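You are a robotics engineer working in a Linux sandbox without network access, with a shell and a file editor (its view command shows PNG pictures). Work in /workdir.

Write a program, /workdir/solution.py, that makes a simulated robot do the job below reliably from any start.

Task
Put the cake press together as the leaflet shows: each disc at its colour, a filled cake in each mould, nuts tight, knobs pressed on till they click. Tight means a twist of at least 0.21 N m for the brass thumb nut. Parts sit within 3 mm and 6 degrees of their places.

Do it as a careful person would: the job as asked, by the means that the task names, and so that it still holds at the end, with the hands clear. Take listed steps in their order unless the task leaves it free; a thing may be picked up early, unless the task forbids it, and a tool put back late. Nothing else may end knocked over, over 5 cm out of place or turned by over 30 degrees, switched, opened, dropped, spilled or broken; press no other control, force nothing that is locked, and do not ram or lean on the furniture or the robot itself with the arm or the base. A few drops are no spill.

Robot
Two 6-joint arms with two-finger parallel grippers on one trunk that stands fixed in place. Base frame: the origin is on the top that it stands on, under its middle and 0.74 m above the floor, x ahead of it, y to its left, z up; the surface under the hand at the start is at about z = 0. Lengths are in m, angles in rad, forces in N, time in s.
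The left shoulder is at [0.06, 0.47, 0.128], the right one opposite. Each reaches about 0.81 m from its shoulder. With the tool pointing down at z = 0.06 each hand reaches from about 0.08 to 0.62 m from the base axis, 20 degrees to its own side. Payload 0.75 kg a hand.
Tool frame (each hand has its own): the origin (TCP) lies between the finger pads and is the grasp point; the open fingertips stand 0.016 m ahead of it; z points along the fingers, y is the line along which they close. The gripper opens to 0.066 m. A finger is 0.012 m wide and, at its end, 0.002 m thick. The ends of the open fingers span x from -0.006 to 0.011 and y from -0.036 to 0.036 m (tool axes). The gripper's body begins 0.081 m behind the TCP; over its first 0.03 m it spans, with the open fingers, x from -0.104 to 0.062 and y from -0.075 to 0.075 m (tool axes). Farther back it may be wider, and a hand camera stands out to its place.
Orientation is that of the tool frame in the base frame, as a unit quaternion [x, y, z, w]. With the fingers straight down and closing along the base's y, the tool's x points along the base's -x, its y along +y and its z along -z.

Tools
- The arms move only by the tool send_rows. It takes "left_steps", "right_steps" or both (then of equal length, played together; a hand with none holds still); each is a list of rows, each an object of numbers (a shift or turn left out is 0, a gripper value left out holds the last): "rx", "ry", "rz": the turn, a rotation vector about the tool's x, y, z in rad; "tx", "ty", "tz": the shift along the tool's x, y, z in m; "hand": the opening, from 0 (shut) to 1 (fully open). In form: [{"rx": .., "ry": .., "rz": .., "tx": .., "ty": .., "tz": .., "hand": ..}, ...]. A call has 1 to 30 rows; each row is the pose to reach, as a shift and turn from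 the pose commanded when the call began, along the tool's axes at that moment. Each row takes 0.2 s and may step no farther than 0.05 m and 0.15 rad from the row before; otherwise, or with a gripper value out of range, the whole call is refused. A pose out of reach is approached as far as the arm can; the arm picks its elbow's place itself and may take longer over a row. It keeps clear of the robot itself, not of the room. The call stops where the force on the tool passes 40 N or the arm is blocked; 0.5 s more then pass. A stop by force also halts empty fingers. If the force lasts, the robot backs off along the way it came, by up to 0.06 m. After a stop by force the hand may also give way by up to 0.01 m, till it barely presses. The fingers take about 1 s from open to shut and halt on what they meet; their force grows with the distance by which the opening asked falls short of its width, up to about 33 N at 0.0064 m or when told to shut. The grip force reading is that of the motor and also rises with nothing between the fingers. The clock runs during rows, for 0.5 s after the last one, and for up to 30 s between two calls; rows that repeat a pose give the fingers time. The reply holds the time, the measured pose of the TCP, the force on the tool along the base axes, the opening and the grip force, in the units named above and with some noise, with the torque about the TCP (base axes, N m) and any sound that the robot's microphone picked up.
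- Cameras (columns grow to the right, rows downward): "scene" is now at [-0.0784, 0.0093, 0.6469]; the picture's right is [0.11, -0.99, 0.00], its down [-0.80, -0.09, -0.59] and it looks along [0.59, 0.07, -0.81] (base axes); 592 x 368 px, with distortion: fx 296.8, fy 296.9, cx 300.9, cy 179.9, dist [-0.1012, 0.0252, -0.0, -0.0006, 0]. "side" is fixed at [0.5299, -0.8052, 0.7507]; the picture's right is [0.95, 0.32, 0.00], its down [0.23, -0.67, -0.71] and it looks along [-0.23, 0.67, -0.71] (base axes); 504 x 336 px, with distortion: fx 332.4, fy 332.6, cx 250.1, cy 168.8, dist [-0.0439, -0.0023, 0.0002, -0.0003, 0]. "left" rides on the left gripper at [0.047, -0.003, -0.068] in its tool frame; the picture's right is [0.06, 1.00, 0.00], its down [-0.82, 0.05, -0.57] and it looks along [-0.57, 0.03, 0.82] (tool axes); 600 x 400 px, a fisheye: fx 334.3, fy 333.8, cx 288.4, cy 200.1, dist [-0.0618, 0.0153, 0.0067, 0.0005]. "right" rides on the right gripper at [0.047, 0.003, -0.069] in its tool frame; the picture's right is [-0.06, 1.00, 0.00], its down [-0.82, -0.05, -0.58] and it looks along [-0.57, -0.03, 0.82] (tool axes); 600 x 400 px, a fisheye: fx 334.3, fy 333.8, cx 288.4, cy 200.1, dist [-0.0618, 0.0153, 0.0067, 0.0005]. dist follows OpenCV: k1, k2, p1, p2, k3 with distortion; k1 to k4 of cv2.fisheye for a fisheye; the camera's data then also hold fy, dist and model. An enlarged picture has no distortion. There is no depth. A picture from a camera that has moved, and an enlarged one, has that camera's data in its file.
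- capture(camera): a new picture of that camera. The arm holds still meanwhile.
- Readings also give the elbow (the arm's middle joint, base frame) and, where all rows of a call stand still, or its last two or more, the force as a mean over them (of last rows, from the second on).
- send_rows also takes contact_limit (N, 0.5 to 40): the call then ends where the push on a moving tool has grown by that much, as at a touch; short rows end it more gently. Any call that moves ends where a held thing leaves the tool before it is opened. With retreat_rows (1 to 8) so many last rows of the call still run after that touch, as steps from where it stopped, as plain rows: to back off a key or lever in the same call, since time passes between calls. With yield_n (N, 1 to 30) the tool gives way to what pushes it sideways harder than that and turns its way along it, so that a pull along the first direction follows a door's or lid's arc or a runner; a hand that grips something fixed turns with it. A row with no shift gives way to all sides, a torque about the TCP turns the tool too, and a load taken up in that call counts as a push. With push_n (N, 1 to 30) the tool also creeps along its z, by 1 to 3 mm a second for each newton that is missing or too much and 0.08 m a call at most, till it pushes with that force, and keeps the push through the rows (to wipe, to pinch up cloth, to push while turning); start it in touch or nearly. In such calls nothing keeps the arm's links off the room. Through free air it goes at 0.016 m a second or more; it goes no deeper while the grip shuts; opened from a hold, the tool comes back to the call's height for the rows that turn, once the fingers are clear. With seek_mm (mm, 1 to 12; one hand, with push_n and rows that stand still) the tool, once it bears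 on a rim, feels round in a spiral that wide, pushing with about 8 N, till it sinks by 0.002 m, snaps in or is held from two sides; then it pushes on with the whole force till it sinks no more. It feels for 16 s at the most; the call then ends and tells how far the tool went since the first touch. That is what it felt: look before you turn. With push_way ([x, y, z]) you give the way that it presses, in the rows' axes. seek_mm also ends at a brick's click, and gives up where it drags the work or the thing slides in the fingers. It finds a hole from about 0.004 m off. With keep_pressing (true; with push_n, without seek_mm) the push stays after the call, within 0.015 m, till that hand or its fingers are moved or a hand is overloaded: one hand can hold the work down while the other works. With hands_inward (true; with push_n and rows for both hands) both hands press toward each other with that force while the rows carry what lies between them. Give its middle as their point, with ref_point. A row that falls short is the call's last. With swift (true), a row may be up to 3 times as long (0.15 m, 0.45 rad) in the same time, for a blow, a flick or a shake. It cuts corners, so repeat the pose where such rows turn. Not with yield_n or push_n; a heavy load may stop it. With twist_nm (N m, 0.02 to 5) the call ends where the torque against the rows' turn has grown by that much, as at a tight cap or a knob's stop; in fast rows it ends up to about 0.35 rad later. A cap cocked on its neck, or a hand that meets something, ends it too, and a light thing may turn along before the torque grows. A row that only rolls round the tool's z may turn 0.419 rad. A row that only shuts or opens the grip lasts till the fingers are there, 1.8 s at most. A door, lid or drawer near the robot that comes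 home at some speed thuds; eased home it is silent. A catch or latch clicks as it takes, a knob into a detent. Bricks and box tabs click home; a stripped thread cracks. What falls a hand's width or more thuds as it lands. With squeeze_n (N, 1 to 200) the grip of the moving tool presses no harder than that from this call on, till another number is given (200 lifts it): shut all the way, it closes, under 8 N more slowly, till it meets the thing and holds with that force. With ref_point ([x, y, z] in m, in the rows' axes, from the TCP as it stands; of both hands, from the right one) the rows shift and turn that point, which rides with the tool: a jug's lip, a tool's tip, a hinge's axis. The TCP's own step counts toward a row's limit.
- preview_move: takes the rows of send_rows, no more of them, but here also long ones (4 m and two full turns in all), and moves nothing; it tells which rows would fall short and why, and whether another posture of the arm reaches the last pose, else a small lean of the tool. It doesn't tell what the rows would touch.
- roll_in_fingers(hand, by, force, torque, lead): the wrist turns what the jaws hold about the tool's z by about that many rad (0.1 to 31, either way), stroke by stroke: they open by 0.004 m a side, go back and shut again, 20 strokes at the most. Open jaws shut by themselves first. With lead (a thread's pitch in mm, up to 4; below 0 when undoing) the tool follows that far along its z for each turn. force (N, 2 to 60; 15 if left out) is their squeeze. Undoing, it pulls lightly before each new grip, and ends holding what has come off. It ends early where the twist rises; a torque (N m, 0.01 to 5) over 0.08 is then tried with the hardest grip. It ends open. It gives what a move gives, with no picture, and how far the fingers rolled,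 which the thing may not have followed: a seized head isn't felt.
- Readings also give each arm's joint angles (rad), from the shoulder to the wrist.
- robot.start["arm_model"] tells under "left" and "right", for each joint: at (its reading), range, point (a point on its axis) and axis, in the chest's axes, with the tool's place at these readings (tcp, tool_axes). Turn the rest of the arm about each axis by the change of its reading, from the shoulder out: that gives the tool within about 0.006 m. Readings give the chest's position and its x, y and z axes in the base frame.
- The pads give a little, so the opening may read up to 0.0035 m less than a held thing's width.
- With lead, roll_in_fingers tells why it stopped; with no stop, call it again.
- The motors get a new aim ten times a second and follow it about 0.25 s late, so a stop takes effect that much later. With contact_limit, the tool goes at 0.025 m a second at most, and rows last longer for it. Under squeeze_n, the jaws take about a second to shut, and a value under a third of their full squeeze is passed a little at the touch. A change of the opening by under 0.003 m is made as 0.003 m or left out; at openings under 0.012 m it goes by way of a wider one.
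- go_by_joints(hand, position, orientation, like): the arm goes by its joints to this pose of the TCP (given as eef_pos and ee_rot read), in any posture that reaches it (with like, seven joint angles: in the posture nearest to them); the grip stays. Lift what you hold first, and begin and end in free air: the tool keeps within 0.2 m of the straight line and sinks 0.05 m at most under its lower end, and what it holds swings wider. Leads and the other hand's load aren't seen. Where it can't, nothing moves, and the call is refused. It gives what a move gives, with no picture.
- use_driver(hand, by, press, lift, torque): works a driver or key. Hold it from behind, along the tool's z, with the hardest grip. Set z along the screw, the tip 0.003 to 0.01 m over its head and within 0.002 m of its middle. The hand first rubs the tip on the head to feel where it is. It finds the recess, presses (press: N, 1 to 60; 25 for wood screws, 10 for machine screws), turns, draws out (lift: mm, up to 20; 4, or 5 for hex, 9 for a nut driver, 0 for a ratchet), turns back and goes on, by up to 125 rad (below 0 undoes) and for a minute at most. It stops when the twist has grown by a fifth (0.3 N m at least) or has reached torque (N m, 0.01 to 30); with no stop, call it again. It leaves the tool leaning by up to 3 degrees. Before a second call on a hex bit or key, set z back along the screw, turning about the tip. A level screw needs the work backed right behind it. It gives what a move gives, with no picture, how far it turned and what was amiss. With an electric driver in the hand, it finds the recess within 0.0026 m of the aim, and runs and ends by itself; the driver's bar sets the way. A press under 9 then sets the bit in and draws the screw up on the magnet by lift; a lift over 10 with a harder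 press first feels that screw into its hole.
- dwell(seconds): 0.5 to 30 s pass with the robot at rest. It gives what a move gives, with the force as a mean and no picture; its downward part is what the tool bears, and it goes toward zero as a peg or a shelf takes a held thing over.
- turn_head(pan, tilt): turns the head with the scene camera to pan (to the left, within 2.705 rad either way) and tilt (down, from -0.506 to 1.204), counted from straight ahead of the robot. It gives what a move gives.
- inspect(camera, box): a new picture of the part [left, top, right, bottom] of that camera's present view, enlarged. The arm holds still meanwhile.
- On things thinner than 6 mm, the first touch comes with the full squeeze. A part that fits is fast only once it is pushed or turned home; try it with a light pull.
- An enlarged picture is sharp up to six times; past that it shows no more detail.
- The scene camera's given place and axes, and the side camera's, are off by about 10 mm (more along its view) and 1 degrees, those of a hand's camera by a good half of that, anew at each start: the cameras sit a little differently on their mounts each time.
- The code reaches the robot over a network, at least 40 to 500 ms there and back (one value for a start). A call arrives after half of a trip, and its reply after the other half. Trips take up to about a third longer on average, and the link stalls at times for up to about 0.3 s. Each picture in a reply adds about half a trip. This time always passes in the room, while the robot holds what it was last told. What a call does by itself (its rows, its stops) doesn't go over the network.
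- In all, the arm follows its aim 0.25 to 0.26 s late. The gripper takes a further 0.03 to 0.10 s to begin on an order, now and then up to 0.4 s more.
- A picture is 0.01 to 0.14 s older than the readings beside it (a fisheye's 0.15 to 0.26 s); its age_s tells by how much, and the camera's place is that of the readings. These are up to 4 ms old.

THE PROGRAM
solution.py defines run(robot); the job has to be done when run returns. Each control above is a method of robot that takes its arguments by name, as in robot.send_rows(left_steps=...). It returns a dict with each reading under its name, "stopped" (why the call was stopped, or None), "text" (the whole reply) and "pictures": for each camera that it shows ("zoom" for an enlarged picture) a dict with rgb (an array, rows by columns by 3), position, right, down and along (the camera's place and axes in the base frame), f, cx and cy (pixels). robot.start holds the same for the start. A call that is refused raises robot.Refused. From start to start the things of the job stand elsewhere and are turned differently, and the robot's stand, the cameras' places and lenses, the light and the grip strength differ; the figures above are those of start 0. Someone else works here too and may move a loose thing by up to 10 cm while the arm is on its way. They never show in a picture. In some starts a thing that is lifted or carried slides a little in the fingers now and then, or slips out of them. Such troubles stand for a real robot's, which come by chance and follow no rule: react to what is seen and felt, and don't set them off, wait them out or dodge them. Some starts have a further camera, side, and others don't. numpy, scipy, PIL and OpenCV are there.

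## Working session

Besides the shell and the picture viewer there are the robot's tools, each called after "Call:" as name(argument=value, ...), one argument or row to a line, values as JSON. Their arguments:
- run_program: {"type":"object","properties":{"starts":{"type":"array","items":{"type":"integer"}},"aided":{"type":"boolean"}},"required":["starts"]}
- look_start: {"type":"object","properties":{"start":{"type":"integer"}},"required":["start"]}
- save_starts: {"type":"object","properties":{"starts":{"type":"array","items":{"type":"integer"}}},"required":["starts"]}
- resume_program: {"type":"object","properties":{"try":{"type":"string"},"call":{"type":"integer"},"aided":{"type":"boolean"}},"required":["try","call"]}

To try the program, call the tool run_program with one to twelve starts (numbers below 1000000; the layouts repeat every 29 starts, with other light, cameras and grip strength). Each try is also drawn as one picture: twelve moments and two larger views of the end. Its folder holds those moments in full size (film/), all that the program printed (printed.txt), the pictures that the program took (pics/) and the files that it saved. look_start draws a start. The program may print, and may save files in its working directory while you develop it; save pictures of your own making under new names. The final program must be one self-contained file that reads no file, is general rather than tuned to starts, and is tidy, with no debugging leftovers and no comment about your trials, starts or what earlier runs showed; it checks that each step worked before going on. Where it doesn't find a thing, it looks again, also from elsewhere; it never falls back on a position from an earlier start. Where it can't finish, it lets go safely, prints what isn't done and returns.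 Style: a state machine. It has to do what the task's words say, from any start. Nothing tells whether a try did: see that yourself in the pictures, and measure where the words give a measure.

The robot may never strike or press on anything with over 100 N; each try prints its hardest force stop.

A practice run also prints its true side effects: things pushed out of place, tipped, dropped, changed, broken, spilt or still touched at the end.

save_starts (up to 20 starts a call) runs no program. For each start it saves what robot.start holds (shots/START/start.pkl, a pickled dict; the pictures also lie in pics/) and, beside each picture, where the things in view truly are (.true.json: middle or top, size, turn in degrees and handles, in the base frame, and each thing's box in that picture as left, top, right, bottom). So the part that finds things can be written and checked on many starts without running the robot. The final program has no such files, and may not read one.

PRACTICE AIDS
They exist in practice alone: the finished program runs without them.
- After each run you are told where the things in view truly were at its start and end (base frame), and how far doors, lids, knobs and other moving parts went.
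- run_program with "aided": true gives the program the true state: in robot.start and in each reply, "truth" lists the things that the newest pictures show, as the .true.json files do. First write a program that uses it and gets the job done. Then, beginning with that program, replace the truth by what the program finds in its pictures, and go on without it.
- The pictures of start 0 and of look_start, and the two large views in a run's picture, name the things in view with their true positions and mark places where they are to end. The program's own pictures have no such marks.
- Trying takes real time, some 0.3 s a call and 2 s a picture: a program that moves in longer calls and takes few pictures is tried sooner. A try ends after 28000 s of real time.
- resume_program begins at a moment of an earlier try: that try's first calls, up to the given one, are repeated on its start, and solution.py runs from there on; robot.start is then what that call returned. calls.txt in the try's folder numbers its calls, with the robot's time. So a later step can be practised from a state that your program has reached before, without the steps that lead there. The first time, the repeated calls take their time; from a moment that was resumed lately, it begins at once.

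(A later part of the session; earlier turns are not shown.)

```bash
cd /workdir && cat src/70_machine.py
```

```text
# ---------------------------------------------------------------------------
# The state machine
# ---------------------------------------------------------------------------

State = Enum("State", "CLEAR_VIEW SURVEY CALIBRATE SEARCH CHOOSE APPROACH GRASP CARRY ALIGN LOWER SCREW TIGHTEN "
                      "BRACE_ROD PRESS RELEASE VERIFY LEVEL_CAKE CENTRE_CAKE INSPECT RECOVER GIVE_UP DONE")

HEAD_TILT = 1.09
# Where a hand looks at the plate from to learn its geometry: x, y to its own side, z, pitch, roll.
LOOKOUTS = ((0.28, 0.36, 0.26, 0.0, 0.0), (0.43, 0.30, 0.21, 0.0, 0.25), (0.45, 0.14, 0.20, 0.2, 0.0),
            (0.30, 0.17, 0.27, 0.3, -0.25), (0.14, 0.24, 0.20, 0.0, 0.2), (0.16, 0.06, 0.23, 0.2, -0.2),
            (0.20, -0.03, 0.19, 0.0, 0.0))
JOBS = [(kind, index) for kind in KINDS for index in range(len(kind.places))]
PATIENCE = 6            # setbacks with one part before giving up
PITCH = 0.00125
WRIST_FRICTION = 0.06   # N m of the torque reading that do not reach the nut
TIGHT = 0.21
AIMED_TORQUE = 0.27


def park_pose(arm):
    return pose(DOWNWARD, (0.28, 0.5 * arm.side, 0.288))


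class Assembly:
    """Each state is the method of its name, and returns the next state."""

    def __init__(self, robot):
        self.robot = robot
        self.bench = Bench(robot)
        self.arms = [Arm(robot, hand) for hand in SHOULDERS]
        self.arm = None        # the arm at work; the other one is parked, or braces a rod
        self.job = None        # the kind of part and the index of the place that is being filled
        self.transfer = None
        self.stance = None
        self.brace = None
        self.fastened = False
        self.setbacks = Counter()   # for each job
        self.failures = Counter()   # for each grip, in the present job
        self.nudges = 0
        self.state = State.CLEAR_VIEW

    def step(self):
        try:
            self.state = getattr(self, self.state.name.lower())()
        except (Setback, self.robot.Refused) as trouble:
            print(f"Setback in {self.state.name}: {trouble}")
            self.setbacks[self.job] += 1
            if self.transfer:
                self.failures[self.transfer.lean, self.transfer.pick.arm] += 1
            self.state = State.RECOVER if self.setbacks[self.job] < PATIENCE + 3 else State.GIVE_UP

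    # -- Helpers -------------------------------------------------------------

    def travel(self, arm, goal):
        hands = [Thing(GRIPPER, other.tool) for other in self.arms if other is not arm]
        arm.relax()
        arm.follow(plan_way(arm, goal, self.bench.things + hands))

    def use(self, arm):
        """Parks the arm at work, unless it is this one."""
        if self.arm not in (arm, None):
            self.travel(self.arm, park_pose(self.arm))
        self.arm = arm

    def lookouts(self):
        """Takes the arm at work round the plate, and yields a picture from each side."""
        arm = self.arm
        for x, y, z, pitch, roll in LOOKOUTS:
            place = np.array([x, y * arm.side, z])
            way = self.bench.plate.place - place
            turn = Rotation.from_euler("ZYX", (np.arctan2(way[1], way[0]), pitch, roll * arm.side))
            self.travel(arm, pose(turn.as_matrix() @ DOWNWARD, place))
            yield arm.look()

    def find_part(self):
        """Measures the part that is to be taken, and moves the stance with it."""
        part, long = self.transfer.part, self.transfer.part.kind is BAR
        trials = twists(x=span(0.008, 0.001), y=span(0.008, 0.001))
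        if long:
            trials = twists(x=span(0.008, 0.001), y=span(0.12, 0.002), rz=span(3 * DEG, DEG))
        seen = measure(part, self.arm.look(), (0.01, 0.01 + 0.1 * long, 0.0005, 0, 0, 0.1 * long), self.bench.things,
                       part.frame[:3, :3], trials=trials, tries=1 + 2 * long)
        if seen.match < 0.4 or length(seen.place - part.place) > 0.015:
            self.bench.loose.remove(part)
            raise Setback(f"the {part.kind.name} is not where it was")
        self.stance = replace(self.stance, way=seen.frame @ inverse(part.frame) @ self.stance.way)
        part.frame = seen.frame

    def find_held(self, view):
        """Measures how the part sits in the fingers."""
        arm, kind, tool = self.arm, self.arm.held.kind, self.arm.tool
        if not arm.grips(kind.width):
            raise Setback(f"the {kind.name} has slipped out of the fingers")
        spread = (0.005, 0.0005, 0.005, 0.005, 0.1 * (kind is not NUT), 0.02 * (kind is BAR))
        part = measure(arm.held.moved(tool), view, (0.003, 0, 0, 0, 0, 0) if kind is CAKE else spread,
                       axes=tool[:3, :3], trials=twists(x=span(0.004, 0.0005), z=span(0.004, 0.001)))
        if part.match > 0.4:
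            arm.held = part.moved(inverse(tool))
        elif self.transfer.final:
            raise Setback(f"the {kind.name} is not in the fingers as it was")

    def find_plate(self, arm, view, landmarks=()):
        """Corrects the arm's geometry here by how the plate and other landmarks lie in the picture."""
        others = self.bench.things + ([arm.held.moved(arm.tool)] if arm.held else [])
        spread = (0.002, 0.002, 0.001, 0.001, 0.001, 0.003)
        motion, match, _ = register([self.bench.plate, *landmarks], view, pose(place=view.camera[:3, 3]), spread,
                                    others, twists(x=span(0.003, 0.001), y=span(0.003, 0.001)))
        if match > 0.4:
            arm.drift = inverse(motion) @ arm.drift
            view.camera = inverse(motion) @ view.camera

    def tool_over(self, seat, height):
        """The tool's pose that holds the part upright at a height over its seat."""
        part = self.arm.tool @ self.arm.held.frame
        yaw = yaw_of(part)
        if self.arm.held.kind is BAR:
            yaw = yaw_of(seat) + np.pi * round((yaw - yaw_of(seat)) / np.pi)
        return upright(*seat[:2, 3], seat[2, 3] + height, yaw) @ inverse(self.arm.held.frame)

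    def receiver(self):
        """The seated part that the held one has to go onto, if there is one."""
        kind, index = self.job
        below = {MOULD: DISC, CAKE: MOULD, PLUNGER: MOULD}.get(kind)
        return self.bench.seated.get((below, index)) if self.transfer.final else None

    def find_receiver(self, view):
        receiver = self.receiver()
        if receiver:
            others = self.bench.things + [self.arm.held.moved(self.arm.tool)]
            seen = measure(receiver, view, (0.001, 0.001, 0, 0, 0, 0), others,
                           trials=twists(x=span(0.002, 0.0005), y=span(0.002, 0.0005)))
            if seen.match > 0.6 and length(seen.place[:2] - self.transfer.goal[:2, 3]) < 0.0025:
                receiver.frame = seen.frame

    def aim_point(self):
        """Where the held part has to go."""
        goal, receiver = self.transfer.goal.copy(), self.receiver()
        if receiver:
            goal[:2, 3] = receiver.place[:2]
        return goal

    def fingertips_at(self, place):
        """The tool's pose, turned as in the present stance, that has the fingertips at a place."""
        return pose(self.stance.tool[:3, :3], place) @ pose(place=-TIP_MIDDLE)

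    def hand_over(self):
        """Notes that the held part now rests where it is."""
        part = self.transfer.part = replace(self.arm.held.moved(self.arm.tool), shape=self.arm.held.kind.shape)
        self.bench.loose.append(part)
        self.arm.held = None

    def regrip_nut(self, forward=0.0):
        """Lets go of the nut, rolls the wrist back and centres on it. Returns its height over its seat."""
        arm, nut, seat = self.arm, self.transfer.part, self.transfer.goal
        arm.open(NUT.width + 0.01)
        arm.roll(arm.limits[0, 5] + 0.03 - arm.joints[5], 0.4)
        nut.frame = upright(*seat[:2, 3], nut.place[2])
        seen = measure(nut, arm.look(), (0.001, 0.001, 0.01, 0, 0, 0), trials=twists(z=span(0.005, 0.0005)))
        if seen.match < 0.35:
            raise Setback("the nut does not sit straight on its stud")
        nut.frame = seen.frame
        arm.settle(upright(*nut.place, yaw_of(arm.tool) + np.pi) @ upright(forward, 0) @ grip_on(NUT, 0), 0.8 * MM, 3)
        return nut.place[2] - seat[2, 3]

    def withdraw_brace(self):
        if self.brace:
            arm = self.brace.arm
            arm.relax()
            arm.open(self.brace.opening)
            nearest = length(self.brace.way[:, :3, 3] - arm.tool[:3, 3]).argmin()
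            arm.follow(arm.joints_for(self.brace.way[nearest:]))
            self.travel(arm, park_pose(arm))
            self.brace = None

    # -- States --------------------------------------------------------------

    def clear_view(self):
        for arm in self.arms:
            arm.read(self.robot.go_by_joints(hand=arm.hand, position=park_pose(arm)[:3, 3].tolist(),
                                             orientation=[0, 1, 0, 0]))
        self.robot.turn_head(pan=0.0, tilt=HEAD_TILT)
        return State.SURVEY

    def survey(self):
        bench = self.bench
        first = bench.plate is None
        self.use(None)
        plan = bench.overview()
        bench.loose = [part for part in bench.loose if bench.confirms(plan, part)]
        if first:
            bench.read_marks(plan)
            bench.find_leaflet(plan)
        bench.take_stock(plan)
        if first:
            bench.find_tray()
        return State.CALIBRATE

    def calibrate(self):
        for arm in self.arms[::-1]:
            if len(arm.geometry.sightings) >= 5:
                continue
            self.use(arm)
            pictures = []
            for opening in (0.02, FULL_OPENING):
                arm.open(opening)
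                pictures.append((arm.capture(), arm.opening))
            arm.geometry.learn_mount(pictures)
            for view in self.lookouts():
                limit = (9 if len(arm.geometry.sightings) < 1 else 3) * DEG
                trials = twists(rx=span(limit, 0.5 * DEG), ry=span(limit, 0.5 * DEG),
                                rz=span(limit / 2, 1.5 * DEG), z=span(limit / 12, 0.012))
                landmarks = [self.bench.plate, *self.bench.loose]
                motion, match, covariance = register(landmarks, view, view.camera, [0.02] * 3 + [0.1] * 3,
                                                     self.bench.things, trials, 3, 3)
                if match > 0.5:
                    arm.geometry.learn(arm.readings, inverse(motion) @ view.camera, covariance)
            if len(arm.geometry.sightings) < 5:
                raise Setback(f"the {arm.hand} hand's camera did not make out the table")
        return State.SEARCH

    def search(self):
        """Looks with the hands for whatever the head has not found."""
        for arm in self.arms:
            if not self.bench.complete:
                self.use(arm)
                for view in itertools.chain([arm.look()], self.lookouts()):
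                    self.bench.take_stock(from_above([view]))
                    if self.bench.complete:
                        break
        return State.CHOOSE

    def choose(self):
        bench = self.bench
        jobs = [job for job in JOBS if job not in bench.seated]
        if not jobs:
            return State.INSPECT
        kind, index = self.job = jobs[0]
        if self.setbacks[self.job] >= PATIENCE:
            return State.GIVE_UP
        parts = [part for part in bench.loose if part.kind is kind]
        if kind is DISC:
            parts = [part for part in parts
                     if np.argmin([hue_gap(part.colour, mark) for mark in bench.marks]) == index]
        for arm in self.arms:
            arm.drift = np.eye(4)
        self.fastened = False
        self.transfer = parts and plan_transfer(self.arms, bench, parts, index, self.failures)
        if not self.transfer:
            raise Setback(f"no {kind.name} can be taken")
        return State.APPROACH

    def approach(self):
        self.stance = self.transfer.pick
        self.use(self.stance.arm)
        self.arm.open(self.stance.opening)
        self.travel(self.arm, self.stance.gate)
        if perched(self.transfer.part, self.transfer.goal):
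            return State.VERIFY
        self.find_part()
        self.arm.settle(shifted(self.stance.gate, (0.005 - HOVER) * UP), 1.2 * MM)
        self.find_part()
        return State.GRASP

    def grasp(self):
        arm, part = self.arm, self.transfer.part
        arm.settle(self.stance.tool, 0.8 * MM)
        if part.kind is CAKE:
            arm.pinch(CAKE_GRIP)
        else:
            arm.shut(200)
        if not arm.grips(part.kind.width):
            raise Setback(f"the fingers missed the {part.kind.name}")
        self.bench.loose.remove(part)
        if part.kind is CAKE:
            part = replace(part, shape=HELD_CAKE, frame=upright(*part.place, yaw_of(arm.tool)))
        arm.held = part.moved(inverse(arm.tool))
        arm.held.frame[1, 3] = 0
        arm.move_straight(shifted(arm.tool, 0.015 * UP))
        return State.CARRY

    def carry(self):
        arm, transfer = self.arm, self.transfer
        self.find_held(arm.look())
        stance = place_stance(arm, arm.held.kind, transfer.goal, transfer.final, inverse(arm.held.frame),
                              with_brace(self.bench.things, transfer.brace))
        if stance is None:
            raise Setback(f"the {arm.held.kind.name} cannot be set down as it is held")
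        self.stance = stance
        self.travel(arm, stance.gate)
        return State.ALIGN

    def align(self):
        arm, kind, final = self.arm, self.arm.held.kind, self.transfer.final
        for _ in range(1 + final):
            view = arm.look()
            if final:
                self.find_plate(arm, view)
            self.find_held(view)
            self.find_receiver(view)
            arm.settle(self.tool_over(self.aim_point(), (kind.entry - kind.seat) * final + 0.003),
                       (0.5 if final else 2) * MM)
        return State.LOWER

    def lower(self):
        arm, kind, final = self.arm, self.arm.held.kind, self.transfer.final
        goal = self.tool_over(self.aim_point(), (kind.fall + kind.perch) * final - 0.001)
        arm.move_straight(goal)
        if arm.tool[2, 3] - goal[2, 3] > 0.003:
            arm.settle(goal, 1.5 * MM, 3)
        if arm.tool[2, 3] - goal[2, 3] > 0.003:
            raise Setback(f"the {kind.name} does not go down into its place")
        self.hand_over()
        return State.SCREW if kind is NUT and final else State.RELEASE

    def screw(self):
        """Runs the nut down stroke by stroke till it meets the bar."""
        arm = self.arm
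        height = NUT.perch if arm.grips(NUT.width) else self.regrip_nut()
        for _ in range(16):
            near = height < PITCH + 0.0006
            arm.shut(200 if near else 12)
            angle = min(arm.limits[1, 5] - 0.03 - arm.joints[5], 4.4 if near else 6)
            reply = arm.roll(angle, 0.15 if near else 0.4, 0.8 * PITCH * angle / (2 * np.pi), twist_nm=0.07)
            if near and reply["stopped"]:
                return State.TIGHTEN
            height = self.regrip_nut()
        raise Setback("the nut does not run down")

    def tighten(self):
        """Twists on in small steps till the wrist reads enough torque, or the fingers slip round."""
        arm = self.arm
        self.regrip_nut(PAD[0])
        arm.shut(200)
        joints, torques, reached = arm.joints, [0.0, 0.0], 0.0
        while reached < AIMED_TORQUE and len(torques) < 50:
            joints[5] += 0.018
            torques.append(arm.send([arm.aim(joints, 0)] * 2)[arm.hand + "_moment"][2] - WRIST_FRICTION)
            reached = max(reached, np.mean(torques[-3:]))
        if reached < TIGHT + 0.02:
            raise Setback("the nut is not tight yet")
        self.fastened = True
        return State.RELEASE

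    def brace_rod(self):
        """The other hand clamps the rod and rests on the bar, so that the push stays off the cake."""
        stance = self.brace = self.transfer.brace
        arm = stance.arm
        arm.open(stance.opening)
        self.travel(arm, stance.gate)
        arm.follow(arm.joints_for(stance.way[:1:-1]))
        self.find_plate(arm, arm.look(), self.bench.seated.values())
        arm.move_straight(stance.way[1])
        arm.settle(stance.tool, 1.0 * MM)
        arm.sink_till_touch(0.008)
        arm.shut(200)
        if not arm.grips(PLUNGER.width):
            raise Setback("the fingers missed the plunger's rod")
        return State.PRESS

    def press(self):
        """Bears down on the knob with the fingertips, harder and harder, till it is heard to snap on."""
        arm, knob = self.arm, self.transfer.part
        top = self.fingertips_at(knob.place + KNOB.height * UP)
        arm.open(0.013)
        arm.settle(shifted(top, 0.005 * UP), 0.6 * MM)
        arm.move_straight(top)
        start = arm.tool
        for force in range(5, 34, 2):
            reply = arm.push(start, -force * UP)
            self.fastened = any(sound in reply["text"] for sound in ("snap", "click"))
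            if self.fastened or arm.tool[2, 3] < start[2, 3] - 0.0055:
                break
        arm.move_straight(shifted(top, 0.015 * UP))
        self.withdraw_brace()
        if not self.fastened:
            raise Setback("the knob did not click")
        return State.RELEASE

    def release(self):
        arm, part = self.arm, self.transfer.part
        arm.open(self.stance.opening)
        arm.follow(climb(arm, arm.tool, part.place[2] + part.kind.height + TIP + 0.015))
        return State.VERIFY

    def verify(self):
        part, goal, final = self.transfer.part, self.transfer.goal, self.transfer.final
        kind, view = part.kind, self.arm.look()
        perch = kind.perch * (final and not self.fastened)
        if final:
            self.find_plate(self.arm, view)
        part.frame = upright(*part.place[:2], goal[2, 3] + perch / 2, yaw_of(part.frame))
        tilt = 0.02 * (kind in (PLUNGER, BAR))
        if kind is CAKE and final:
            seen = cake_in(self.receiver(), view)
        else:
            spread = (0.003, 0.003, 0.002 * final, tilt, tilt, 0.02 * (kind is BAR))
            trials = twists(x=span(0.004, 0.001), y=span(0.004, 0.001), z=span(perch / 2, 0.001))
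            seen = measure(part, view, spread, self.bench.things, trials=trials, tries=2)
        if seen.match < 0.35:
            self.bench.loose.remove(part)
            raise Setback(f"the {kind.name} is not where it was put")
        part.frame = seen.frame
        if not final:
            return State.CHOOSE
        error = part.place - goal[:3, 3]
        if kind is CAKE and length(error) > 0.002 and self.nudges < 3:
            self.nudges += 1
            return State.LEVEL_CAKE if self.nudges == 1 and length(error) > 0.003 else State.CENTRE_CAKE
        if length(error[:2]) > 0.004 * kind.shape.roughness or error[2] > perch + 0.003:
            raise Setback(f"the {kind.name} does not sit in its place")
        if perch:
            return State.SCREW if kind is NUT else State.BRACE_ROD
        self.bench.loose.remove(part)
        self.bench.seated[self.job] = part
        self.failures, self.nudges = Counter(), 0
        return State.CHOOSE

    def level_cake(self):
        """A cake that hangs askew in its mould looks off centre: the fingertips press that side down."""
        arm, cake, seat = self.arm, self.transfer.part, self.transfer.goal[:3, 3]
        top = self.fingertips_at(seat + 0.012 * unit(cake.place - seat) + (CAKE.height + 0.002) * UP)
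        arm.open(0)
        for height in (0.025, 0, 0.025):
            arm.move_straight(shifted(top, height * UP))
        arm.move_straight(self.fingertips_at(seat + 0.065 * UP))
        arm.open(self.stance.opening)
        return State.VERIFY

    def centre_cake(self):
        """Takes the mould, which has some play on its disc, and pushes the cake to the middle with it."""
        arm, cake, mould = self.arm, self.transfer.part, self.receiver()
        stance = pick_stance(arm, mould, self.transfer.lean,
                             [thing for thing in self.bench.things if thing not in (cake, mould)])
        if stance:
            arm.open(stance.opening)
            self.travel(arm, stance.gate)
            arm.settle(stance.tool, 0.8 * MM)
            arm.shut(200)
            arm.move_straight(shifted(stance.tool, 0.003 * UP))
            arm.push(arm.tool, 1.2 * unit(self.transfer.goal[:3, 3] - cake.place))
            arm.move_straight(stance.tool)
            arm.open(stance.opening)
            arm.move_straight(stance.gate)
        return State.VERIFY

    def inspect(self):
        """A last look at the whole press, with the hands clear."""
        self.use(None)
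        plan = self.bench.overview()
        for (kind, index), part in self.bench.seated.items():
            if kind not in (DISC, CAKE) and not self.bench.confirms(plan, part):
                print(f"Not confirmed by the last look: {kind.name} {index + 1}")
        return State.DONE

    def recover(self):
        """Tries again with a part that is still held, puts it back, or clears the hands for a new look."""
        arm = self.arm
        self.withdraw_brace()
        if arm is None:
            return State.SURVEY
        arm.relax()
        if arm.held and arm.grips(arm.held.kind.width):
            if self.setbacks[self.job] % 2 == 0 or self.setbacks[self.job] >= PATIENCE:
                self.transfer = replace(self.transfer, goal=self.transfer.part.frame, final=False, brace=None)
            return State.CARRY
        arm.held = None
        if self.stance:
            arm.open(self.stance.opening)
        return State.SURVEY

    def give_up(self):
        """Sets down what is held, clears the hands and tells what is not done."""
        for arm in self.arms:
            with suppress(Setback, self.robot.Refused):
                if arm.held:
                    arm.sink_till_touch()
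                    arm.open(self.stance.opening)
                    arm.held = None
        for clear in (self.withdraw_brace, partial(self.use, None)):
            with suppress(Setback, self.robot.Refused):
                clear()
        print("Not done:", ", ".join(f"{kind.name} {index + 1}" for kind, index in JOBS
                                     if (kind, index) not in self.bench.seated))
        return State.DONE


def run(robot):
    assembly = Assembly(robot)
    while assembly.state is not State.DONE:
        assembly.step()
```

```bash
cd /workdir && cat src/00_head.py src/10_geometry.py src/20_shapes.py src/25_parts.py
```

```text
"""Assembles the cake press with two arms."""

import itertools
from collections import Counter
from contextlib import suppress
from copy import copy
from dataclasses import dataclass, replace
from enum import Enum
from functools import cache, partial

import cv2
import numpy as np
from scipy.optimize import least_squares
from scipy.spatial.transform import Rotation
# ---------------------------------------------------------------------------
# Rigid motions
# ---------------------------------------------------------------------------

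MM = 0.001
DEG = np.pi / 180
UP = np.array([0.0, 0.0, 1.0])


def rotation(vector):
    """The rotation matrix of a rotation vector."""
    return cv2.Rodrigues(np.asarray(vector, float))[0]


def rotation_vector(matrix):
    return Rotation.from_matrix(matrix).as_rotvec()


def pose(matrix=None, place=None):
    result = np.eye(4)
    if matrix is not None:
        result[:3, :3] = matrix
    if place is not None:
        result[:3, 3] = place
    return result


def upright(x, y, z=0.0, yaw=0.0):
    return pose(rotation([0, 0, yaw]), [x, y, z])


def inverse(frame):
    return pose(frame[:3, :3].T, -frame[:3, :3].T @ frame[:3, 3])


def apply(frame, points):
    return np.asarray(points, float) @ frame[:3, :3].T + frame[:3, 3]


def shifted(frame, shift):
    return pose(frame[:3, :3], frame[:3, 3] + shift)


def nudged(frame, twist):
    """The frame shifted by twist[:3] and turned about its own origin by twist[3:]."""
    return pose(rotation(twist[3:]) @ frame[:3, :3], frame[:3, 3] + twist[:3])


def difference(frame, reference):
    """The twist that nudges the reference into the frame."""
    turn = rotation_vector(frame[:3, :3] @ reference[:3, :3].T)
    return np.r_[frame[:3, 3] - reference[:3, 3], turn]


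def length(vectors):
    return np.linalg.norm(vectors, axis=-1)


def unit(vectors):
    vectors = np.asarray(vectors, float)
    return vectors / np.maximum(length(vectors)[..., None], 1e-12)


def wrapped(angle):
    return (angle + np.pi) % (2 * np.pi) - np.pi


def yaw_of(frame):
    return float(np.arctan2(frame[1, 0], frame[0, 0]))


def lean_of(frame):
    """The angle between the frame's z axis and the vertical."""
    return float(np.arccos(np.clip(frame[2, 2], -1, 1)))


# ---------------------------------------------------------------------------
# Shapes of the parts
# ---------------------------------------------------------------------------

class Shape:
    """A part as the edges that a camera sees of it and the solids that it fills.

    Sizes are given in millimetres, in a frame whose origin is the middle of the underside.
    """

    def __init__(self, spacing=2.0, roughness=1.0):
        self.spacing = spacing
        self.roughness = roughness   # how many times farther its edges stray than those of a machined part
        self.points = np.zeros((0, 3))
        self.tangents = np.zeros((0, 3))
        self.walls = []
        self.bulges = []
        self.cylinders = []
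        self.boxes = []

    def _add(self, points, tangents):
        self.points = np.vstack([self.points, points * MM])
        self.tangents = np.vstack([self.tangents, tangents])
        return self

    def circle(self, radius, z, at=(0, 0)):
        count = max(12, int(2 * np.pi * radius / self.spacing))
        angle = np.arange(count) * 2 * np.pi / count
        cos, sin = np.cos(angle), np.sin(angle)
        points = np.c_[at[0] + radius * cos, at[1] + radius * sin, np.full(count, z)]
        return self._add(points, np.c_[-sin, cos, np.zeros(count)])

    def line(self, start, end, spacing=None):
        start, end = np.array(start, float), np.array(end, float)
        count = max(2, int(length(end - start) / (spacing or self.spacing)) - 1)
        share = (np.arange(count)[:, None] + 1) / (count + 1)
        return self._add(start + share * (end - start), np.tile(unit(end - start), (count, 1)))

    def rectangle(self, xs, ys, z, spacing=None):
        corners = [(xs[0], ys[0], z), (xs[1], ys[0], z), (xs[1], ys[1], z), (xs[0], ys[1], z)]
        for index in range(4):
            self.line(corners[index - 1], corners[index], spacing)
        return self

    def cylinder(self, radius, low, high, at=(0, 0), bore=0.0, outlined=True):
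        self.cylinders.append(np.array([at[0], at[1], radius, low, high, bore]) * MM)
        if outlined:
            self.walls.append(np.array([at[0], at[1], radius, low, high]) * MM)
        return self

    def bulge(self, radius, z, rounding, stretch=(1, 1, 1)):
        """A wall that is widest at the height z and rounds off above and below."""
        self.bulges.append(((radius - rounding) * MM, z * MM, rounding * MM, np.array(stretch)))
        return self

    def box(self, xs, ys, zs):
        self.boxes.append(np.array([xs, ys, zs], float).T * MM)
        return self

    def outline(self, eye):
        """Points on the edges and silhouettes seen from the eye, and the tangents there."""
        points, tangents = [self.points], [self.tangents]
        for x, y, radius, low, high in self.walls:
            distance = np.hypot(eye[0] - x, eye[1] - y)
            if distance < 1.2 * radius:
                continue
            count = max(1, int((high - low) / (self.spacing * MM)) - 1)
            heights = low + (np.arange(count) + 1) / (count + 1) * (high - low)
            for side in (-1, 1):
                angle = np.arctan2(eye[1] - y, eye[0] - x) + side * np.arccos(radius / distance)
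                foot = [x + radius * np.cos(angle), y + radius * np.sin(angle), 0]
                points.append(foot + heights[:, None] * UP)
                tangents.append(np.tile(side * UP, (count, 1)))
        points, tangents = np.vstack(points), np.vstack(tangents)
        seen = ~self.hides(eye, points, -0.15 * MM)
        points, tangents = points[seen], tangents[seen]
        for core, z, rounding, stretch in self.bulges:
            angle = np.arange(0, 2 * np.pi, self.spacing * MM / (core + rounding))
            outward = np.c_[np.cos(angle), np.sin(angle), 0 * angle]
            away, above = outward @ (eye / stretch) - core, eye[2] / stretch[2] - z
            slope = (np.arctan2(above, away) - np.arccos(rounding / np.hypot(away, above)))[:, None]
            rim = stretch * (outward * (core + rounding * np.cos(slope)) + UP * (z + rounding * np.sin(slope)))
            points = np.vstack([points, rim])
            tangents = np.vstack([tangents, unit(np.roll(rim, -1, 0) - np.roll(rim, 1, 0))])
        return points, tangents

    def hides(self, eye, points, margin):
        """Which points the solids, grown by the margin, hide from the eye."""
        way = points - eye
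        way[np.abs(way) < 1e-9] = 1e-9
        hidden = np.zeros(len(points), bool)
        skin = 0.15 * MM
        for x, y, radius, low, high, bore in self.cylinders:
            ends = (np.array([[low + skin], [high - skin]]) - eye[2]) / way[:, 2]
            enter, leave = circle_crossings(eye[:2] - (x, y), way[:, :2], radius + margin)
            enter = np.maximum(np.maximum(enter, ends.min(0)), 0)
            leave = np.minimum(np.minimum(leave, ends.max(0)), 1)
            inside = enter < leave
            if bore:
                first, last = circle_crossings(eye[:2] - (x, y), way[:, :2], bore - margin)
                inside &= (enter < first) | (leave > last)
            hidden |= inside
        for box in self.boxes:
            grown = box + np.array([[-1], [1]]) * [margin, margin, -skin]
            ends = (grown[:, None] - eye) / way
            hidden |= np.maximum(ends.min(0).max(1), 0) < np.minimum(ends.max(0).min(1), 1)
        return hidden

    def bounds(self):
        """The lowest and the highest corner of a box round the solids."""
        corners = [corner for box in self.boxes for corner in box]
        for x, y, radius, low, high, _ in self.cylinders:
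            corners += [(x - radius, y - radius, low), (x + radius, y + radius, high)]
        return np.min(corners, 0), np.max(corners, 0)

    def distance(self, points):
        """How far each point is from the solids, counting bores as filled."""
        nearest = np.full(points.shape[:-1], np.inf)
        for x, y, radius, low, high, _ in self.cylinders:
            across = np.hypot(points[..., 0] - x, points[..., 1] - y) - radius
            along = np.maximum(low - points[..., 2], points[..., 2] - high)
            outside = np.hypot(np.maximum(across, 0), np.maximum(along, 0))
            nearest = np.minimum(nearest, outside + np.minimum(np.maximum(across, along), 0))
        for box in self.boxes:
            excess = np.maximum(box[0] - points, points - box[1])
            outside = length(np.maximum(excess, 0))
            nearest = np.minimum(nearest, outside + np.minimum(excess.max(-1), 0))
        return nearest


def circle_crossings(start, ways, radius):
    """Where lines from one start enter and leave a circle about the origin."""
    square = (ways ** 2).sum(1)
    middle = -(ways @ start) / square
    half = np.sqrt(np.maximum(middle ** 2 - (start @ start - radius ** 2) / square, 0))
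    return middle - half, middle + half




STATIONS = (82, 0, -82)
POSTS = (138, -138)
MARK_X = -43
SHOULDERS = {"left": (60, 470), "right": (60, -470)}


def plate_shape():
    shape = Shape().box((-55.9, 42.1), (-158.1, 158.1), (0, 15.8)).box((-13, 13), (-180, 180), (0, 9))
    for z in (1.4, 15.1):
        shape.rectangle((-55.3, 41.4), (-157.5, 157.5), z, spacing=3)
    for y in STATIONS:
        shape.rectangle((MARK_X - 8, MARK_X + 8.1), (y - 22, y + 22), 16.4)
        shape.cylinder(4.8, 16, 20, (0, y)).cylinder(3.15, 16, 22.3, (0, y), outlined=False)
        shape.circle(4.8, 20, (0, y)).circle(3.15, 22.3, (0, y))
    for y in POSTS:
        shape.cylinder(9, 16, 102.1, (0, y)).cylinder(3.8, 102.1, 124, (0, y))
        shape.circle(9, 16.3, (0, y)).circle(9, 102.1, (0, y)).circle(3, 125, (0, y))
    return shape


def bar_shape():
    shape = Shape().box((-16, 16), (-155, 155), (0, 12))
    for z in (0, 12):
        shape.rectangle((-16, 16), (-155, 155), z, spacing=3)
    for y in STATIONS + POSTS:
        shape.circle(7.05 if y in STATIONS else 4.7, 12, (0, y))
    return shape


def cake_shape(radius, widest, squash=1.0):
    shape = Shape(roughness=2).cylinder(24, 0, 26, outlined=False)
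    return shape.bulge(radius, widest / 1.62, 8, (1, squash, 1.62))


def tray_shape():
    shape = Shape().box((-128, 128), (-55, 55), (0, 4))
    for side in (-1, 1):
        shape.box(sorted((side * 116, side * 128)), (-55, 55), (0, 12))
        shape.box((-128, 128), sorted((side * 44, side * 55)), (0, 12))
    return shape


def stand_shape():
    """The fixed parts of the robot: the feet of the arms and the pole of the head."""
    shape = Shape().cylinder(50, 0, 55, outlined=False).box((-35, 40), (-35, 35), (0, 110))
    for z in range(100, 600, 50):
        shape.cylinder(32, z, z + 50, (34 - 0.35 * z, 0), outlined=False)
    for x, y in SHOULDERS.values():
        inward = -np.sign(y)
        shape.cylinder(101, 0, 10, (x, y), outlined=False).cylinder(72, 0, 85, (x, y), outlined=False)
        shape.cylinder(60, 0, 165, (x, y), outlined=False).box((x - 200, x), (y - 55, y + 55), (0, 80))
        shape.line((x - 42, y + inward * 101.3, 0), (x + 42, y + inward * 101.3, 0))
        shape.line((x - 42, y + inward * 101.3, 0), (x - 88, y + inward * 55.3, 0))
        shape.line((x + 42, y + inward * 101.3, 0), (x + 101.3, y + inward * 42, 0))
        shape.line((x + 101.5, y - 42, 10), (x + 101.5, y + 42, 10))
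    return shape


PLATE = plate_shape()
STAND = stand_shape()
TRAY = tray_shape()
TRAY_FLOOR = 0.004
LEAFLET = Shape().box((-3, 100), (-215, 215), (0, 300))
LEAFLET_LEAN = 33 * DEG
WALL = Shape().box((750, 900), (-900, 900), (0, 900))
TABLE = np.array([[-0.075, -0.64], [0.74, 0.64]])
WOOD = np.array([0.75, 0.60, 0.40])


@dataclass(frozen=True, eq=False)
class Kind:
    """A kind of part: what it looks like, how it is held and where it goes (m)."""

    name: str
    shape: Shape
    places: tuple   # along the plate, in mm
    ring: tuple     # radius and height of its clearest circle
    width: float    # between the fingers
    hold: float     # height of the fingertips over its underside
    seat: float     # height of its underside when in place
    entry: float    # height of its underside where it meets what it fits onto
    mass: float
    fall: float = 0.0    # how far over its seat the fingers have to let go
    perch: float = 0.0   # how far over its seat it rests till it is screwed or pressed home

    @property
    def height(self):
        return self.shape.bounds()[1][2]


DISC = Kind("disc", Shape().cylinder(25.6, 1.2, 11.7).cylinder(23.8, 11.7, 14, outlined=False)
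            .circle(25.6, 1.2).circle(25.6, 11.7).circle(23.8, 14),
            STATIONS, (0.0255, 0.012), width=0.0512, hold=0.004, seat=0.016, entry=0.0225, mass=0.03)
MOULD = Kind("mould", Shape().cylinder(28.9, 0, 50, bore=26.55)
             .circle(28.9, 0).circle(26.55, 0).circle(28.9, 50).circle(26.55, 50),
             STATIONS, (0.028, 0.05), width=0.0578, hold=0.032, seat=0.016, entry=0.03, mass=0.08)
CAKE = Kind("cake", cake_shape(24, 9),
            STATIONS, (0.026, 0.013), width=0.048, hold=0.017, seat=0.03, entry=0.066, mass=0.04, fall=0.024)
PLUNGER = Kind("plunger", Shape().cylinder(25.6, 0.5, 11.7).cylinder(5.95, 11.7, 101)
               .cylinder(3.85, 101, 110).cylinder(2, 110, 114, outlined=False)
               .circle(25.6, 0.5).circle(25.6, 11.7).circle(5.95, 11.7).circle(5.95, 101),
               STATIONS, (0.0256, 0.0117), width=0.0119, hold=0.06, seat=0.056, entry=0.066, mass=0.06)
BAR = Kind("bar", bar_shape(),
           (0,), (0.007, 0.012), width=0.032, hold=0.003, seat=0.102, entry=0.17, mass=0.25)
NUT = Kind("nut", Shape(1.5).cylinder(14.3, 7.8, 18.1).cylinder(9, 0, 7.8)
           .circle(14.3, 7.8).circle(14.3, 18.1).circle(4.3, 18.1),
           POSTS, (0.0143, 0.018), width=0.029, hold=0.007, seat=0.114, entry=0.125, mass=0.04, perch=0.0075)
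KNOB = Kind("knob", Shape(1.5).cylinder(15.9, 10.8, 19.8).cylinder(14, 19.8, 25, outlined=False)
            .cylinder(9, 0, 10.8, outlined=False).circle(15.9, 10.8).circle(15.9, 19.8).circle(14, 25),
            STATIONS, (0.0165, 0.018), width=0.032, hold=0.01, seat=0.157, entry=0.17, mass=0.02, perch=0.002)
KINDS = (DISC, MOULD, CAKE, PLUNGER, BAR, NUT, KNOB)
CAKE_GRIP = 0.042   # the opening that holds a cake with about 2 N
HELD_CAKE = cake_shape(24, 9, 0.89)
SUNK_CAKE = cake_shape(23.5, 12)   # as it looks at the bottom of a mould
MOULD_MOUTH = Shape().cylinder(60, 49, 50, bore=27, outlined=False)


@dataclass(eq=False)
class Thing:
    """A shape at a pose in the room."""

    shape: Shape
    frame: np.ndarray
    kind: Kind = None
    colour: np.ndarray = None
    match: float = 0.0   # the share of its outline that a picture bore out

    @property
    def place(self):
        return self.frame[:3, 3]

    def moved(self, motion):
        return replace(self, frame=motion @ self.frame)

    def distance(self, points):
        return self.shape.distance(apply(inverse(self.frame), points))
```

```bash
cd /workdir && cat src/30_vision.py src/35_measure.py
```

```text
# ---------------------------------------------------------------------------
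# Pictures, and fitting shapes to the edges in them
# ---------------------------------------------------------------------------

class View:
    """A picture with its lens, the pose given for its camera and the best estimate of that pose."""

    def __init__(self, picture, blur=0.7):
        self.rgb = cv2.GaussianBlur(np.asarray(picture["rgb"], np.float32), (0, 0), blur)
        self.size = np.array(self.rgb.shape[1::-1])
        self.focal = np.array([picture["f"], picture.get("fy", picture["f"])])
        self.centre = np.array([picture["cx"], picture["cy"]])
        self.model = picture.get("model")
        self.dist = np.array(picture.get("dist", np.zeros(5)), float)
        axes = np.array([picture["right"], picture["down"], picture["along"]]).T
        self.given = pose(Rotation.from_matrix(axes).as_matrix(), picture["position"])
        self.camera = self.given
        self.gain = np.ones(3)
        self.blocked = np.zeros(self.rgb.shape[:2], bool)
        self._directions = {}

    def pixels(self, points):
        """Where points of the camera's frame lie in the picture."""
        x, y, z = np.moveaxis(points, -1, 0)
        k = self.dist
        if self.model == "fisheye":
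            radius = np.maximum(np.hypot(x, y), 1e-12)
            angle = np.minimum(np.arctan2(radius, z), 1.5)
            scale = angle * np.polyval([k[3], k[2], k[1], k[0], 1], angle ** 2) / radius
            x, y = x * scale, y * scale
        else:
            x, y = x / np.maximum(z, 1e-3), y / np.maximum(z, 1e-3)
            if self.model:
                square = np.minimum(x * x + y * y, 4.0)
                scale = np.polyval([k[4], k[1], k[0], 1], square)
                x, y = (x * scale + 2 * k[2] * x * y + k[3] * (square + 2 * x * x),
                        y * scale + 2 * k[3] * x * y + k[2] * (square + 2 * y * y))
        return np.stack([x, y], -1) * self.focal + self.centre

    def project(self, points):
        """Where points of the room lie in the picture."""
        return self.pixels(apply(inverse(self.camera), points))

    def rays(self, pixels):
        """The directions, in the camera's frame, in which pixels look."""
        flat = (np.asarray(pixels, float).reshape(-1, 2) - self.centre) / self.focal
        if self.model == "fisheye":
            radius = angle = length(flat)
            for _ in range(8):
                angle = radius / np.polyval([*self.dist[::-1], 1], angle ** 2)
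            return np.c_[unit(flat) * np.sin(angle)[:, None], np.cos(angle)]
        if self.model:
            flat = cv2.undistortPointsIter(flat[:, None], np.eye(3), self.dist, None, None,
                                           (cv2.TERM_CRITERIA_COUNT, 30, 0))[:, 0]
        return unit(np.c_[flat, np.ones(len(flat))])

    def on_level(self, pixels, height):
        """The points of the room at that height which the pixels show."""
        rays, eye = self.rays(pixels) @ self.camera[:3, :3].T, self.camera[:3, 3]
        return eye + rays * (height - eye[2]) / rays[:, 2:]

    def shows(self, pixels, border=3):
        """Which pixels are in the picture and not covered by the robot."""
        inside = ((pixels > border) & (pixels < self.size - 1 - border)).all(-1)
        spots = np.clip(np.round(pixels), 0, self.size - 1).astype(int)
        return inside & ~self.blocked[spots[..., 1], spots[..., 0]]

    def unshaded(self):
        """The view with nothing but its hues, so that light and shade make no edges."""
        view = copy(self)
        levels = np.log(cv2.GaussianBlur(self.rgb, (0, 0), 0.7) + 6)
        view.rgb, view._directions = 250 * (levels - levels.mean(-1, keepdims=True)), {}
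        return view

    def directions(self, blur):
        if blur not in self._directions:
            field = edge_directions(self.rgb)
            field[self.blocked] = 0
            self._directions[blur] = cv2.GaussianBlur(field, (0, 0), blur)
        return self._directions[blur]

    def edges_near(self, pixels, normals, reach):
        """For each pixel, the offset along its normal to the best edge, and that edge's weight."""
        steps = np.arange(-np.ceil(reach) - 1, np.ceil(reach) + 1.1, 0.5)
        line = pixels[:, None] + steps[:, None] * normals[:, None]
        aside = (normals[:, ::-1] * (1, -1))[:, None]
        left, middle, right = (sample(self.rgb, line + side * aside) for side in (-1, 0, 1))
        profile = (left + middle + right) / 3
        across = length(profile[:, 2:] - profile[:, :-2])
        along = length(right - left)[:, 2:-2] / 2
        before, peak, after = across[:, :-2], across[:, 1:-1], across[:, 2:]
        steps = steps[2:-2]
        is_edge = (peak >= before) & (peak > after) & (peak > 2.5) & (along < 0.6 * peak)
        merit = is_edge * np.sqrt(peak) * np.exp(-(steps / reach) ** 2)
        best = np.arange(len(pixels)), merit.argmax(1)
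        bend = np.minimum(before[best] - 2 * peak[best] + after[best], -1e-6)
        offset = steps[best[1]] + np.clip(0.25 * (before[best] - after[best]) / bend, -0.5, 0.5)
        return offset, is_edge[best] * peak[best] ** 2 / (peak[best] ** 2 + 36)


def sample(image, pixels):
    """The image's values at a two-dimensional array of pixels."""
    return cv2.remap(image, pixels.astype(np.float32), None, cv2.INTER_LINEAR)


def edge_directions(rgb, faint=4.0):
    """Cosine and sine of twice the direction across the edge at each pixel; small where faint."""
    dx = cv2.Sobel(rgb, cv2.CV_32F, 1, 0, scale=1 / 8)
    dy = cv2.Sobel(rgb, cv2.CV_32F, 0, 1, scale=1 / 8)
    xx, yy, xy = (dx * dx).sum(-1), (dy * dy).sum(-1), (dx * dy).sum(-1)
    return np.dstack([xx - yy, 2 * xy]) / (xx + yy + faint ** 2)[..., None]


class Outline:
    """The edges of a shape in one view; placing maps the unknowns to its pose before the camera."""

    def __init__(self, view, points, tangents, placing):
        self.view, self.points, self.tangents, self.placing = view, points, tangents, placing

    def thinned(self, count):
        step = max(1, len(self.points) // count)
        return Outline(self.view, self.points[::step], self.tangents[::step], self.placing)

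    def pixels(self, unknowns):
        return self.view.pixels(apply(self.placing(unknowns), self.points))

    def drawn(self, unknowns):
        """The outline's pixels and its normals there."""
        frame = self.placing(unknowns)
        pixels = self.view.pixels(apply(frame, self.points))
        ahead = self.view.pixels(apply(frame, self.points + 1e-5 * self.tangents))
        return pixels, unit(ahead - pixels)[:, ::-1] * (1, -1)

    def likeness(self, trials, blur):
        """How well the outline runs along edges of the picture, for each trial of the unknowns."""
        scores = []
        ends = np.stack([self.points, self.points + 1e-5 * self.tangents])[:, None]
        for batch in np.array_split(trials, len(trials) // 500 + 1):
            frames = np.array([self.placing(trial) for trial in batch])
            pixels, ahead = self.view.pixels(ends @ frames[:, :3, :3].transpose(0, 2, 1)
                                             + frames[:, None, :3, 3])
            x, y = np.moveaxis(ahead - pixels, -1, 0)
            cos, sin = np.moveaxis(sample(self.view.directions(blur), pixels), -1, 0)
            scores.append((((y * y - x * x) * cos - 2 * x * y * sin) / (x * x + y * y + 1e-18)).sum(1))
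        return np.concatenate(scores)

    def promising(self, trials, blur, count):
        """The trials that look most like the picture, each well apart from the better ones."""
        chosen = []
        for trial in trials[np.argsort(-self.likeness(trials, blur))[:40 * count]]:
            if len(chosen) < count and all(length(self.pixels(trial) - self.pixels(other)).mean() > 2 * blur
                                           for other in chosen):
                chosen.append(trial)
        return chosen

    def matched(self, unknowns, within=1.2):
        """Which of the outline's points have an edge of the picture at them."""
        offset, weight = self.view.edges_near(*self.drawn(unknowns), 2 * within)
        return (np.abs(offset) < within) & (weight > 0.2)


def fit(outlines, start, spread, reaches):
    """Draws the outlines onto the edges near them, searching less far in each round.

    spread holds the standard deviations of the unknowns about zero.
    Returns the unknowns and their covariance.
    """
    unknowns = np.array(start, float)
    prior = np.diag(np.asarray(spread, float) ** -2.0)
    information = prior
    outlines = [outline for outline in outlines if len(outline.points)]
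    for reach in reaches if outlines else ():
        slopes, offsets, weights = [], [], []
        for outline in outlines:
            pixels, normals = outline.drawn(unknowns)
            offset, weight = outline.view.edges_near(pixels, normals, reach)
            moved = [outline.pixels(unknowns + step) for step in 1e-6 * np.eye(len(unknowns))]
            slopes.append(((np.array(moved) - pixels) * normals).sum(-1).T / 1e-6)
            offsets.append(offset)
            weights.append(weight * outline.view.shows(pixels))
        slopes, offsets, weights = np.vstack(slopes), np.hstack(offsets), np.hstack(weights)
        step = np.zeros(len(unknowns))
        for scale in np.array([1.0, 0.6, 0.4, 0.3, 0.3]) * reach:
            trust = weights / (1 + ((offsets - slopes @ step) / scale) ** 2) ** 2
            weighted = slopes.T * trust / max(1.0, reach / 2) ** 2
            information = weighted @ slopes + prior
            step = np.linalg.solve(information, weighted @ offsets - prior @ unknowns)
        unknowns += step
    return unknowns, np.linalg.inv(information)




def visible_edges(thing, view, others):
    """The thing's edges, in the room's frame, that the view shows past the other things."""
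    eye = view.camera[:3, 3]
    points, tangents = thing.shape.outline(apply(inverse(thing.frame), eye))
    points, tangents = apply(thing.frame, points), tangents @ thing.frame[:3, :3].T
    seen = view.shows(view.project(points))
    for other in others:
        if other is not thing and seen.any():
            back = inverse(other.frame)
            seen[seen] = ~other.shape.hides(apply(back, eye), apply(back, points[seen]), 1.5 * MM)
    return np.hstack([points, tangents])[seen]


def span(limit, step):
    return np.arange(-round(limit / step), round(limit / step) + 1) * step


def twists(**spans):
    """All twists that combine the given values of x, y, z, rx, ry and rz."""
    values = [spans.get(name, (0,)) for name in ("x", "y", "z", "rx", "ry", "rz")]
    return np.array(list(itertools.product(*values)), float)


def register(things, view, pivot, spread, others=(), trials=None, blur=2.0, tries=1):
    """The motion that brings the things to where the view shows them.

    They may shift along and turn about the pivot's axes, each by about its spread. The fit
    begins with the trial twists that look most like the picture. Returns the motion, the
    share of the outline that the picture bears out, and the twist's covariance.
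    """
    others = [other for other in others if other not in things]
    spread = np.maximum(spread, 1e-7)
    before, back = inverse(view.camera) @ pivot, inverse(pivot)

    def motion(twist):
        return pivot @ nudged(np.eye(4), twist) @ back

    def outline_at(twist):
        moved = [thing.moved(motion(twist)) for thing in things]
        edges = np.vstack([visible_edges(thing, view, moved + others) for thing in moved])
        undo = back @ inverse(motion(twist))
        return Outline(view, apply(undo, edges[:, :3]), edges[:, 3:] @ undo[:3, :3].T,
                       lambda unknowns: before @ nudged(np.eye(4), unknowns))

    starts = [np.zeros(6)]
    if trials is not None:
        outline = outline_at(starts[0]).thinned(200)
        if len(outline.points):
            starts = outline.promising(trials, blur, tries)
    best = np.eye(4), 0.0, np.diag(spread ** 2)
    roughness = things[0].shape.roughness
    for twist in starts:
        for reaches in ((2.5 * blur, 2 * blur, 1.5 * blur, 3), (3, 2, 2, 1.5)):
            outline = outline_at(twist)
            twist, covariance = fit([outline], twist, spread, np.maximum(reaches, 1.5 * roughness ** 2))
        if len(outline.points) >= 12:
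            match = outline.matched(twist, 1.2 * roughness).sum() / (len(outline.points) + 6)
            if match > best[1]:
                best = motion(twist), match, covariance
    return best


def measure(thing, view, spread, others=(), axes=None, **search):
    """The thing where the view shows it; it turns about its own origin."""
    motion, match, _ = register([thing], view, pose(axes, thing.place), spread, others, **search)
    return replace(thing.moved(motion), match=match)


def cake_in(mould, view):
    """The cake that lies in the mould, where the view shows it."""
    cake = Thing(SUNK_CAKE, upright(*mould.place[:2], CAKE.seat), CAKE)
    return measure(cake, view.unshaded(), (0.003, 0.003, 0, 0, 0, 0), [Thing(MOULD_MOUTH, mould.frame)],
                   trials=twists(x=span(0.004, 0.001), y=span(0.004, 0.001)))


def colour_at(view, points):
    """The median colour at points of the room, with the table's wood as the measure."""
    pixels = view.project(np.reshape(points, (1, -1, 3)))
    return np.median(sample(view.rgb, pixels)[0], 0) * view.gain


def hue_gap(colour, other):
    """The angle between two colours, whatever their brightness."""
    return float(np.arccos(np.clip(unit(np.add(colour, 0.02)) @ unit(np.add(other, 0.02)), -1, 1)))


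def colour_of(part, view):
    radius, height = (0.018, 0.012) if part.kind is BAR else part.kind.ring
    return colour_at(view, apply(part.frame, Shape().circle(0.65 * radius / MM, height / MM).points))


def colour_suits(kind, colour):
    """Whether a part of this kind can have that colour."""
    bright = colour.max()
    return {DISC: bright > 0.25 and colour.min() < 0.7 * bright and hue_gap(colour, WOOD) > 0.15,
            MOULD: 0.1 < bright < 0.75 and hue_gap(colour, WOOD) < 0.2,
            CAKE: bright > 0.5 and hue_gap(colour, (0.97, 0.88, 0.57)) < 0.08,
            PLUNGER: bright > 0.65 and hue_gap(colour, (1, 0.95, 0.86)) < 0.1,
            BAR: bright > 0.35 and hue_gap(colour, (1, 0.96, 0.9)) < 0.12,
            NUT: bright > 0.25 and hue_gap(colour, (0.8, 0.67, 0.27)) < 0.2,
            KNOB: bright < 0.45 and hue_gap(colour, (1, 0.95, 0.88)) < 0.15}[kind]


def from_above(views):
    """The table as views from one eye show it, redrawn at a millimetre a pixel."""
    eye = views[0].camera[:3, 3]
    low, high = TABLE[0] - 0.03, TABLE[1] + 0.05
    xs, ys = (np.arange(high[axis], low[axis], -MM) for axis in (0, 1))
    grid = np.dstack([*np.meshgrid(xs, ys, indexing="ij"), np.zeros((len(xs), len(ys)))])
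    rgb, depth = np.zeros(grid.shape, np.float32), np.zeros(grid.shape[:2])
    for view in views:
        pixels = view.project(grid)
        inside = np.minimum(pixels, view.size - 1 - pixels).min(-1) * view.shows(pixels, 1)
        better = inside > depth
        rgb[better], depth[better] = sample(view.rgb, pixels)[better], inside[better]
    plan = View({"rgb": rgb, "f": eye[2] / MM, "position": eye,
                 "cx": (high[1] - eye[1]) / MM, "cy": (high[0] - eye[0]) / MM,
                 "right": (0, -1, 0), "down": (-1, 0, 0), "along": (0, 0, -1)}, blur=0.3)
    plan.blocked = cv2.dilate(np.uint8(depth <= 0), np.ones((5, 5))) > 0
    colours = rgb[~plan.blocked][::17]
    warm = colours[colours[:, 0] > 1.2 * colours[:, 2] + 10]
    plan.gain = WOOD / np.median(warm if len(warm) else colours, 0)
    return plan


def ring_centres(plan, radius, height, count):
    """Where the table from above looks most like a circle of that radius and height."""
    eye = plan.camera[:3, 3]
    size = radius / MM * eye[2] / (eye[2] - height)
    x, y = np.meshgrid(*[span(size + 6, 1)] * 2)
    band = np.exp(-0.5 * ((np.hypot(x, y) - size) / 2) ** 2)
    angle = 2 * np.arctan2(y, x)
    score = sum(cv2.filter2D(plan.directions(1.0)[..., index], -1, band * wave(angle))
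                for index, wave in enumerate((np.cos, np.sin)))
    rows, columns = np.nonzero((score == cv2.dilate(score, np.ones((7, 7)))) & (score > 0))
    best = np.argsort(-score[rows, columns])[:count]
    return plan.on_level(np.c_[columns[best], rows[best]], height)


def on_table(places, margin=0.0):
    places = np.asarray(places)[..., :2]
    return ((TABLE[0] + margin < places) & (places < TABLE[1] - margin)).all(-1)


def find_upright(plan, kind, fixtures):
    """What looks like parts of a kind that stand on the table or the tray."""
    radius, height = kind.ring
    floor = TRAY_FLOOR if kind is CAKE else 0.0
    trials = twists(x=span(0.008, 0.002), y=span(0.008, 0.002))
    if kind is BAR:
        trials = twists(rz=span(np.pi / 2, 0.5 * DEG))
    found = []
    for x, y, _ in ring_centres(plan, radius, floor + height, 200):
        part = Thing(kind.shape, upright(x, y, floor), kind)
        known = any(other.match > 0.7 and other.distance(part.place + 0.006 * UP) < 0 for other in found)
        if not known and on_table(part.place) and colour_suits(kind, colour_of(part, plan)):
            part = measure(part, plan, (0.01, 0.01, 0, 0, 0, 3 * (kind is BAR)), fixtures, trials=trials, tries=3)
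            part.colour = colour_of(part, plan)
            if part.match > 0.45 and colour_suits(kind, part.colour):
                found.append(part)
    return found
```

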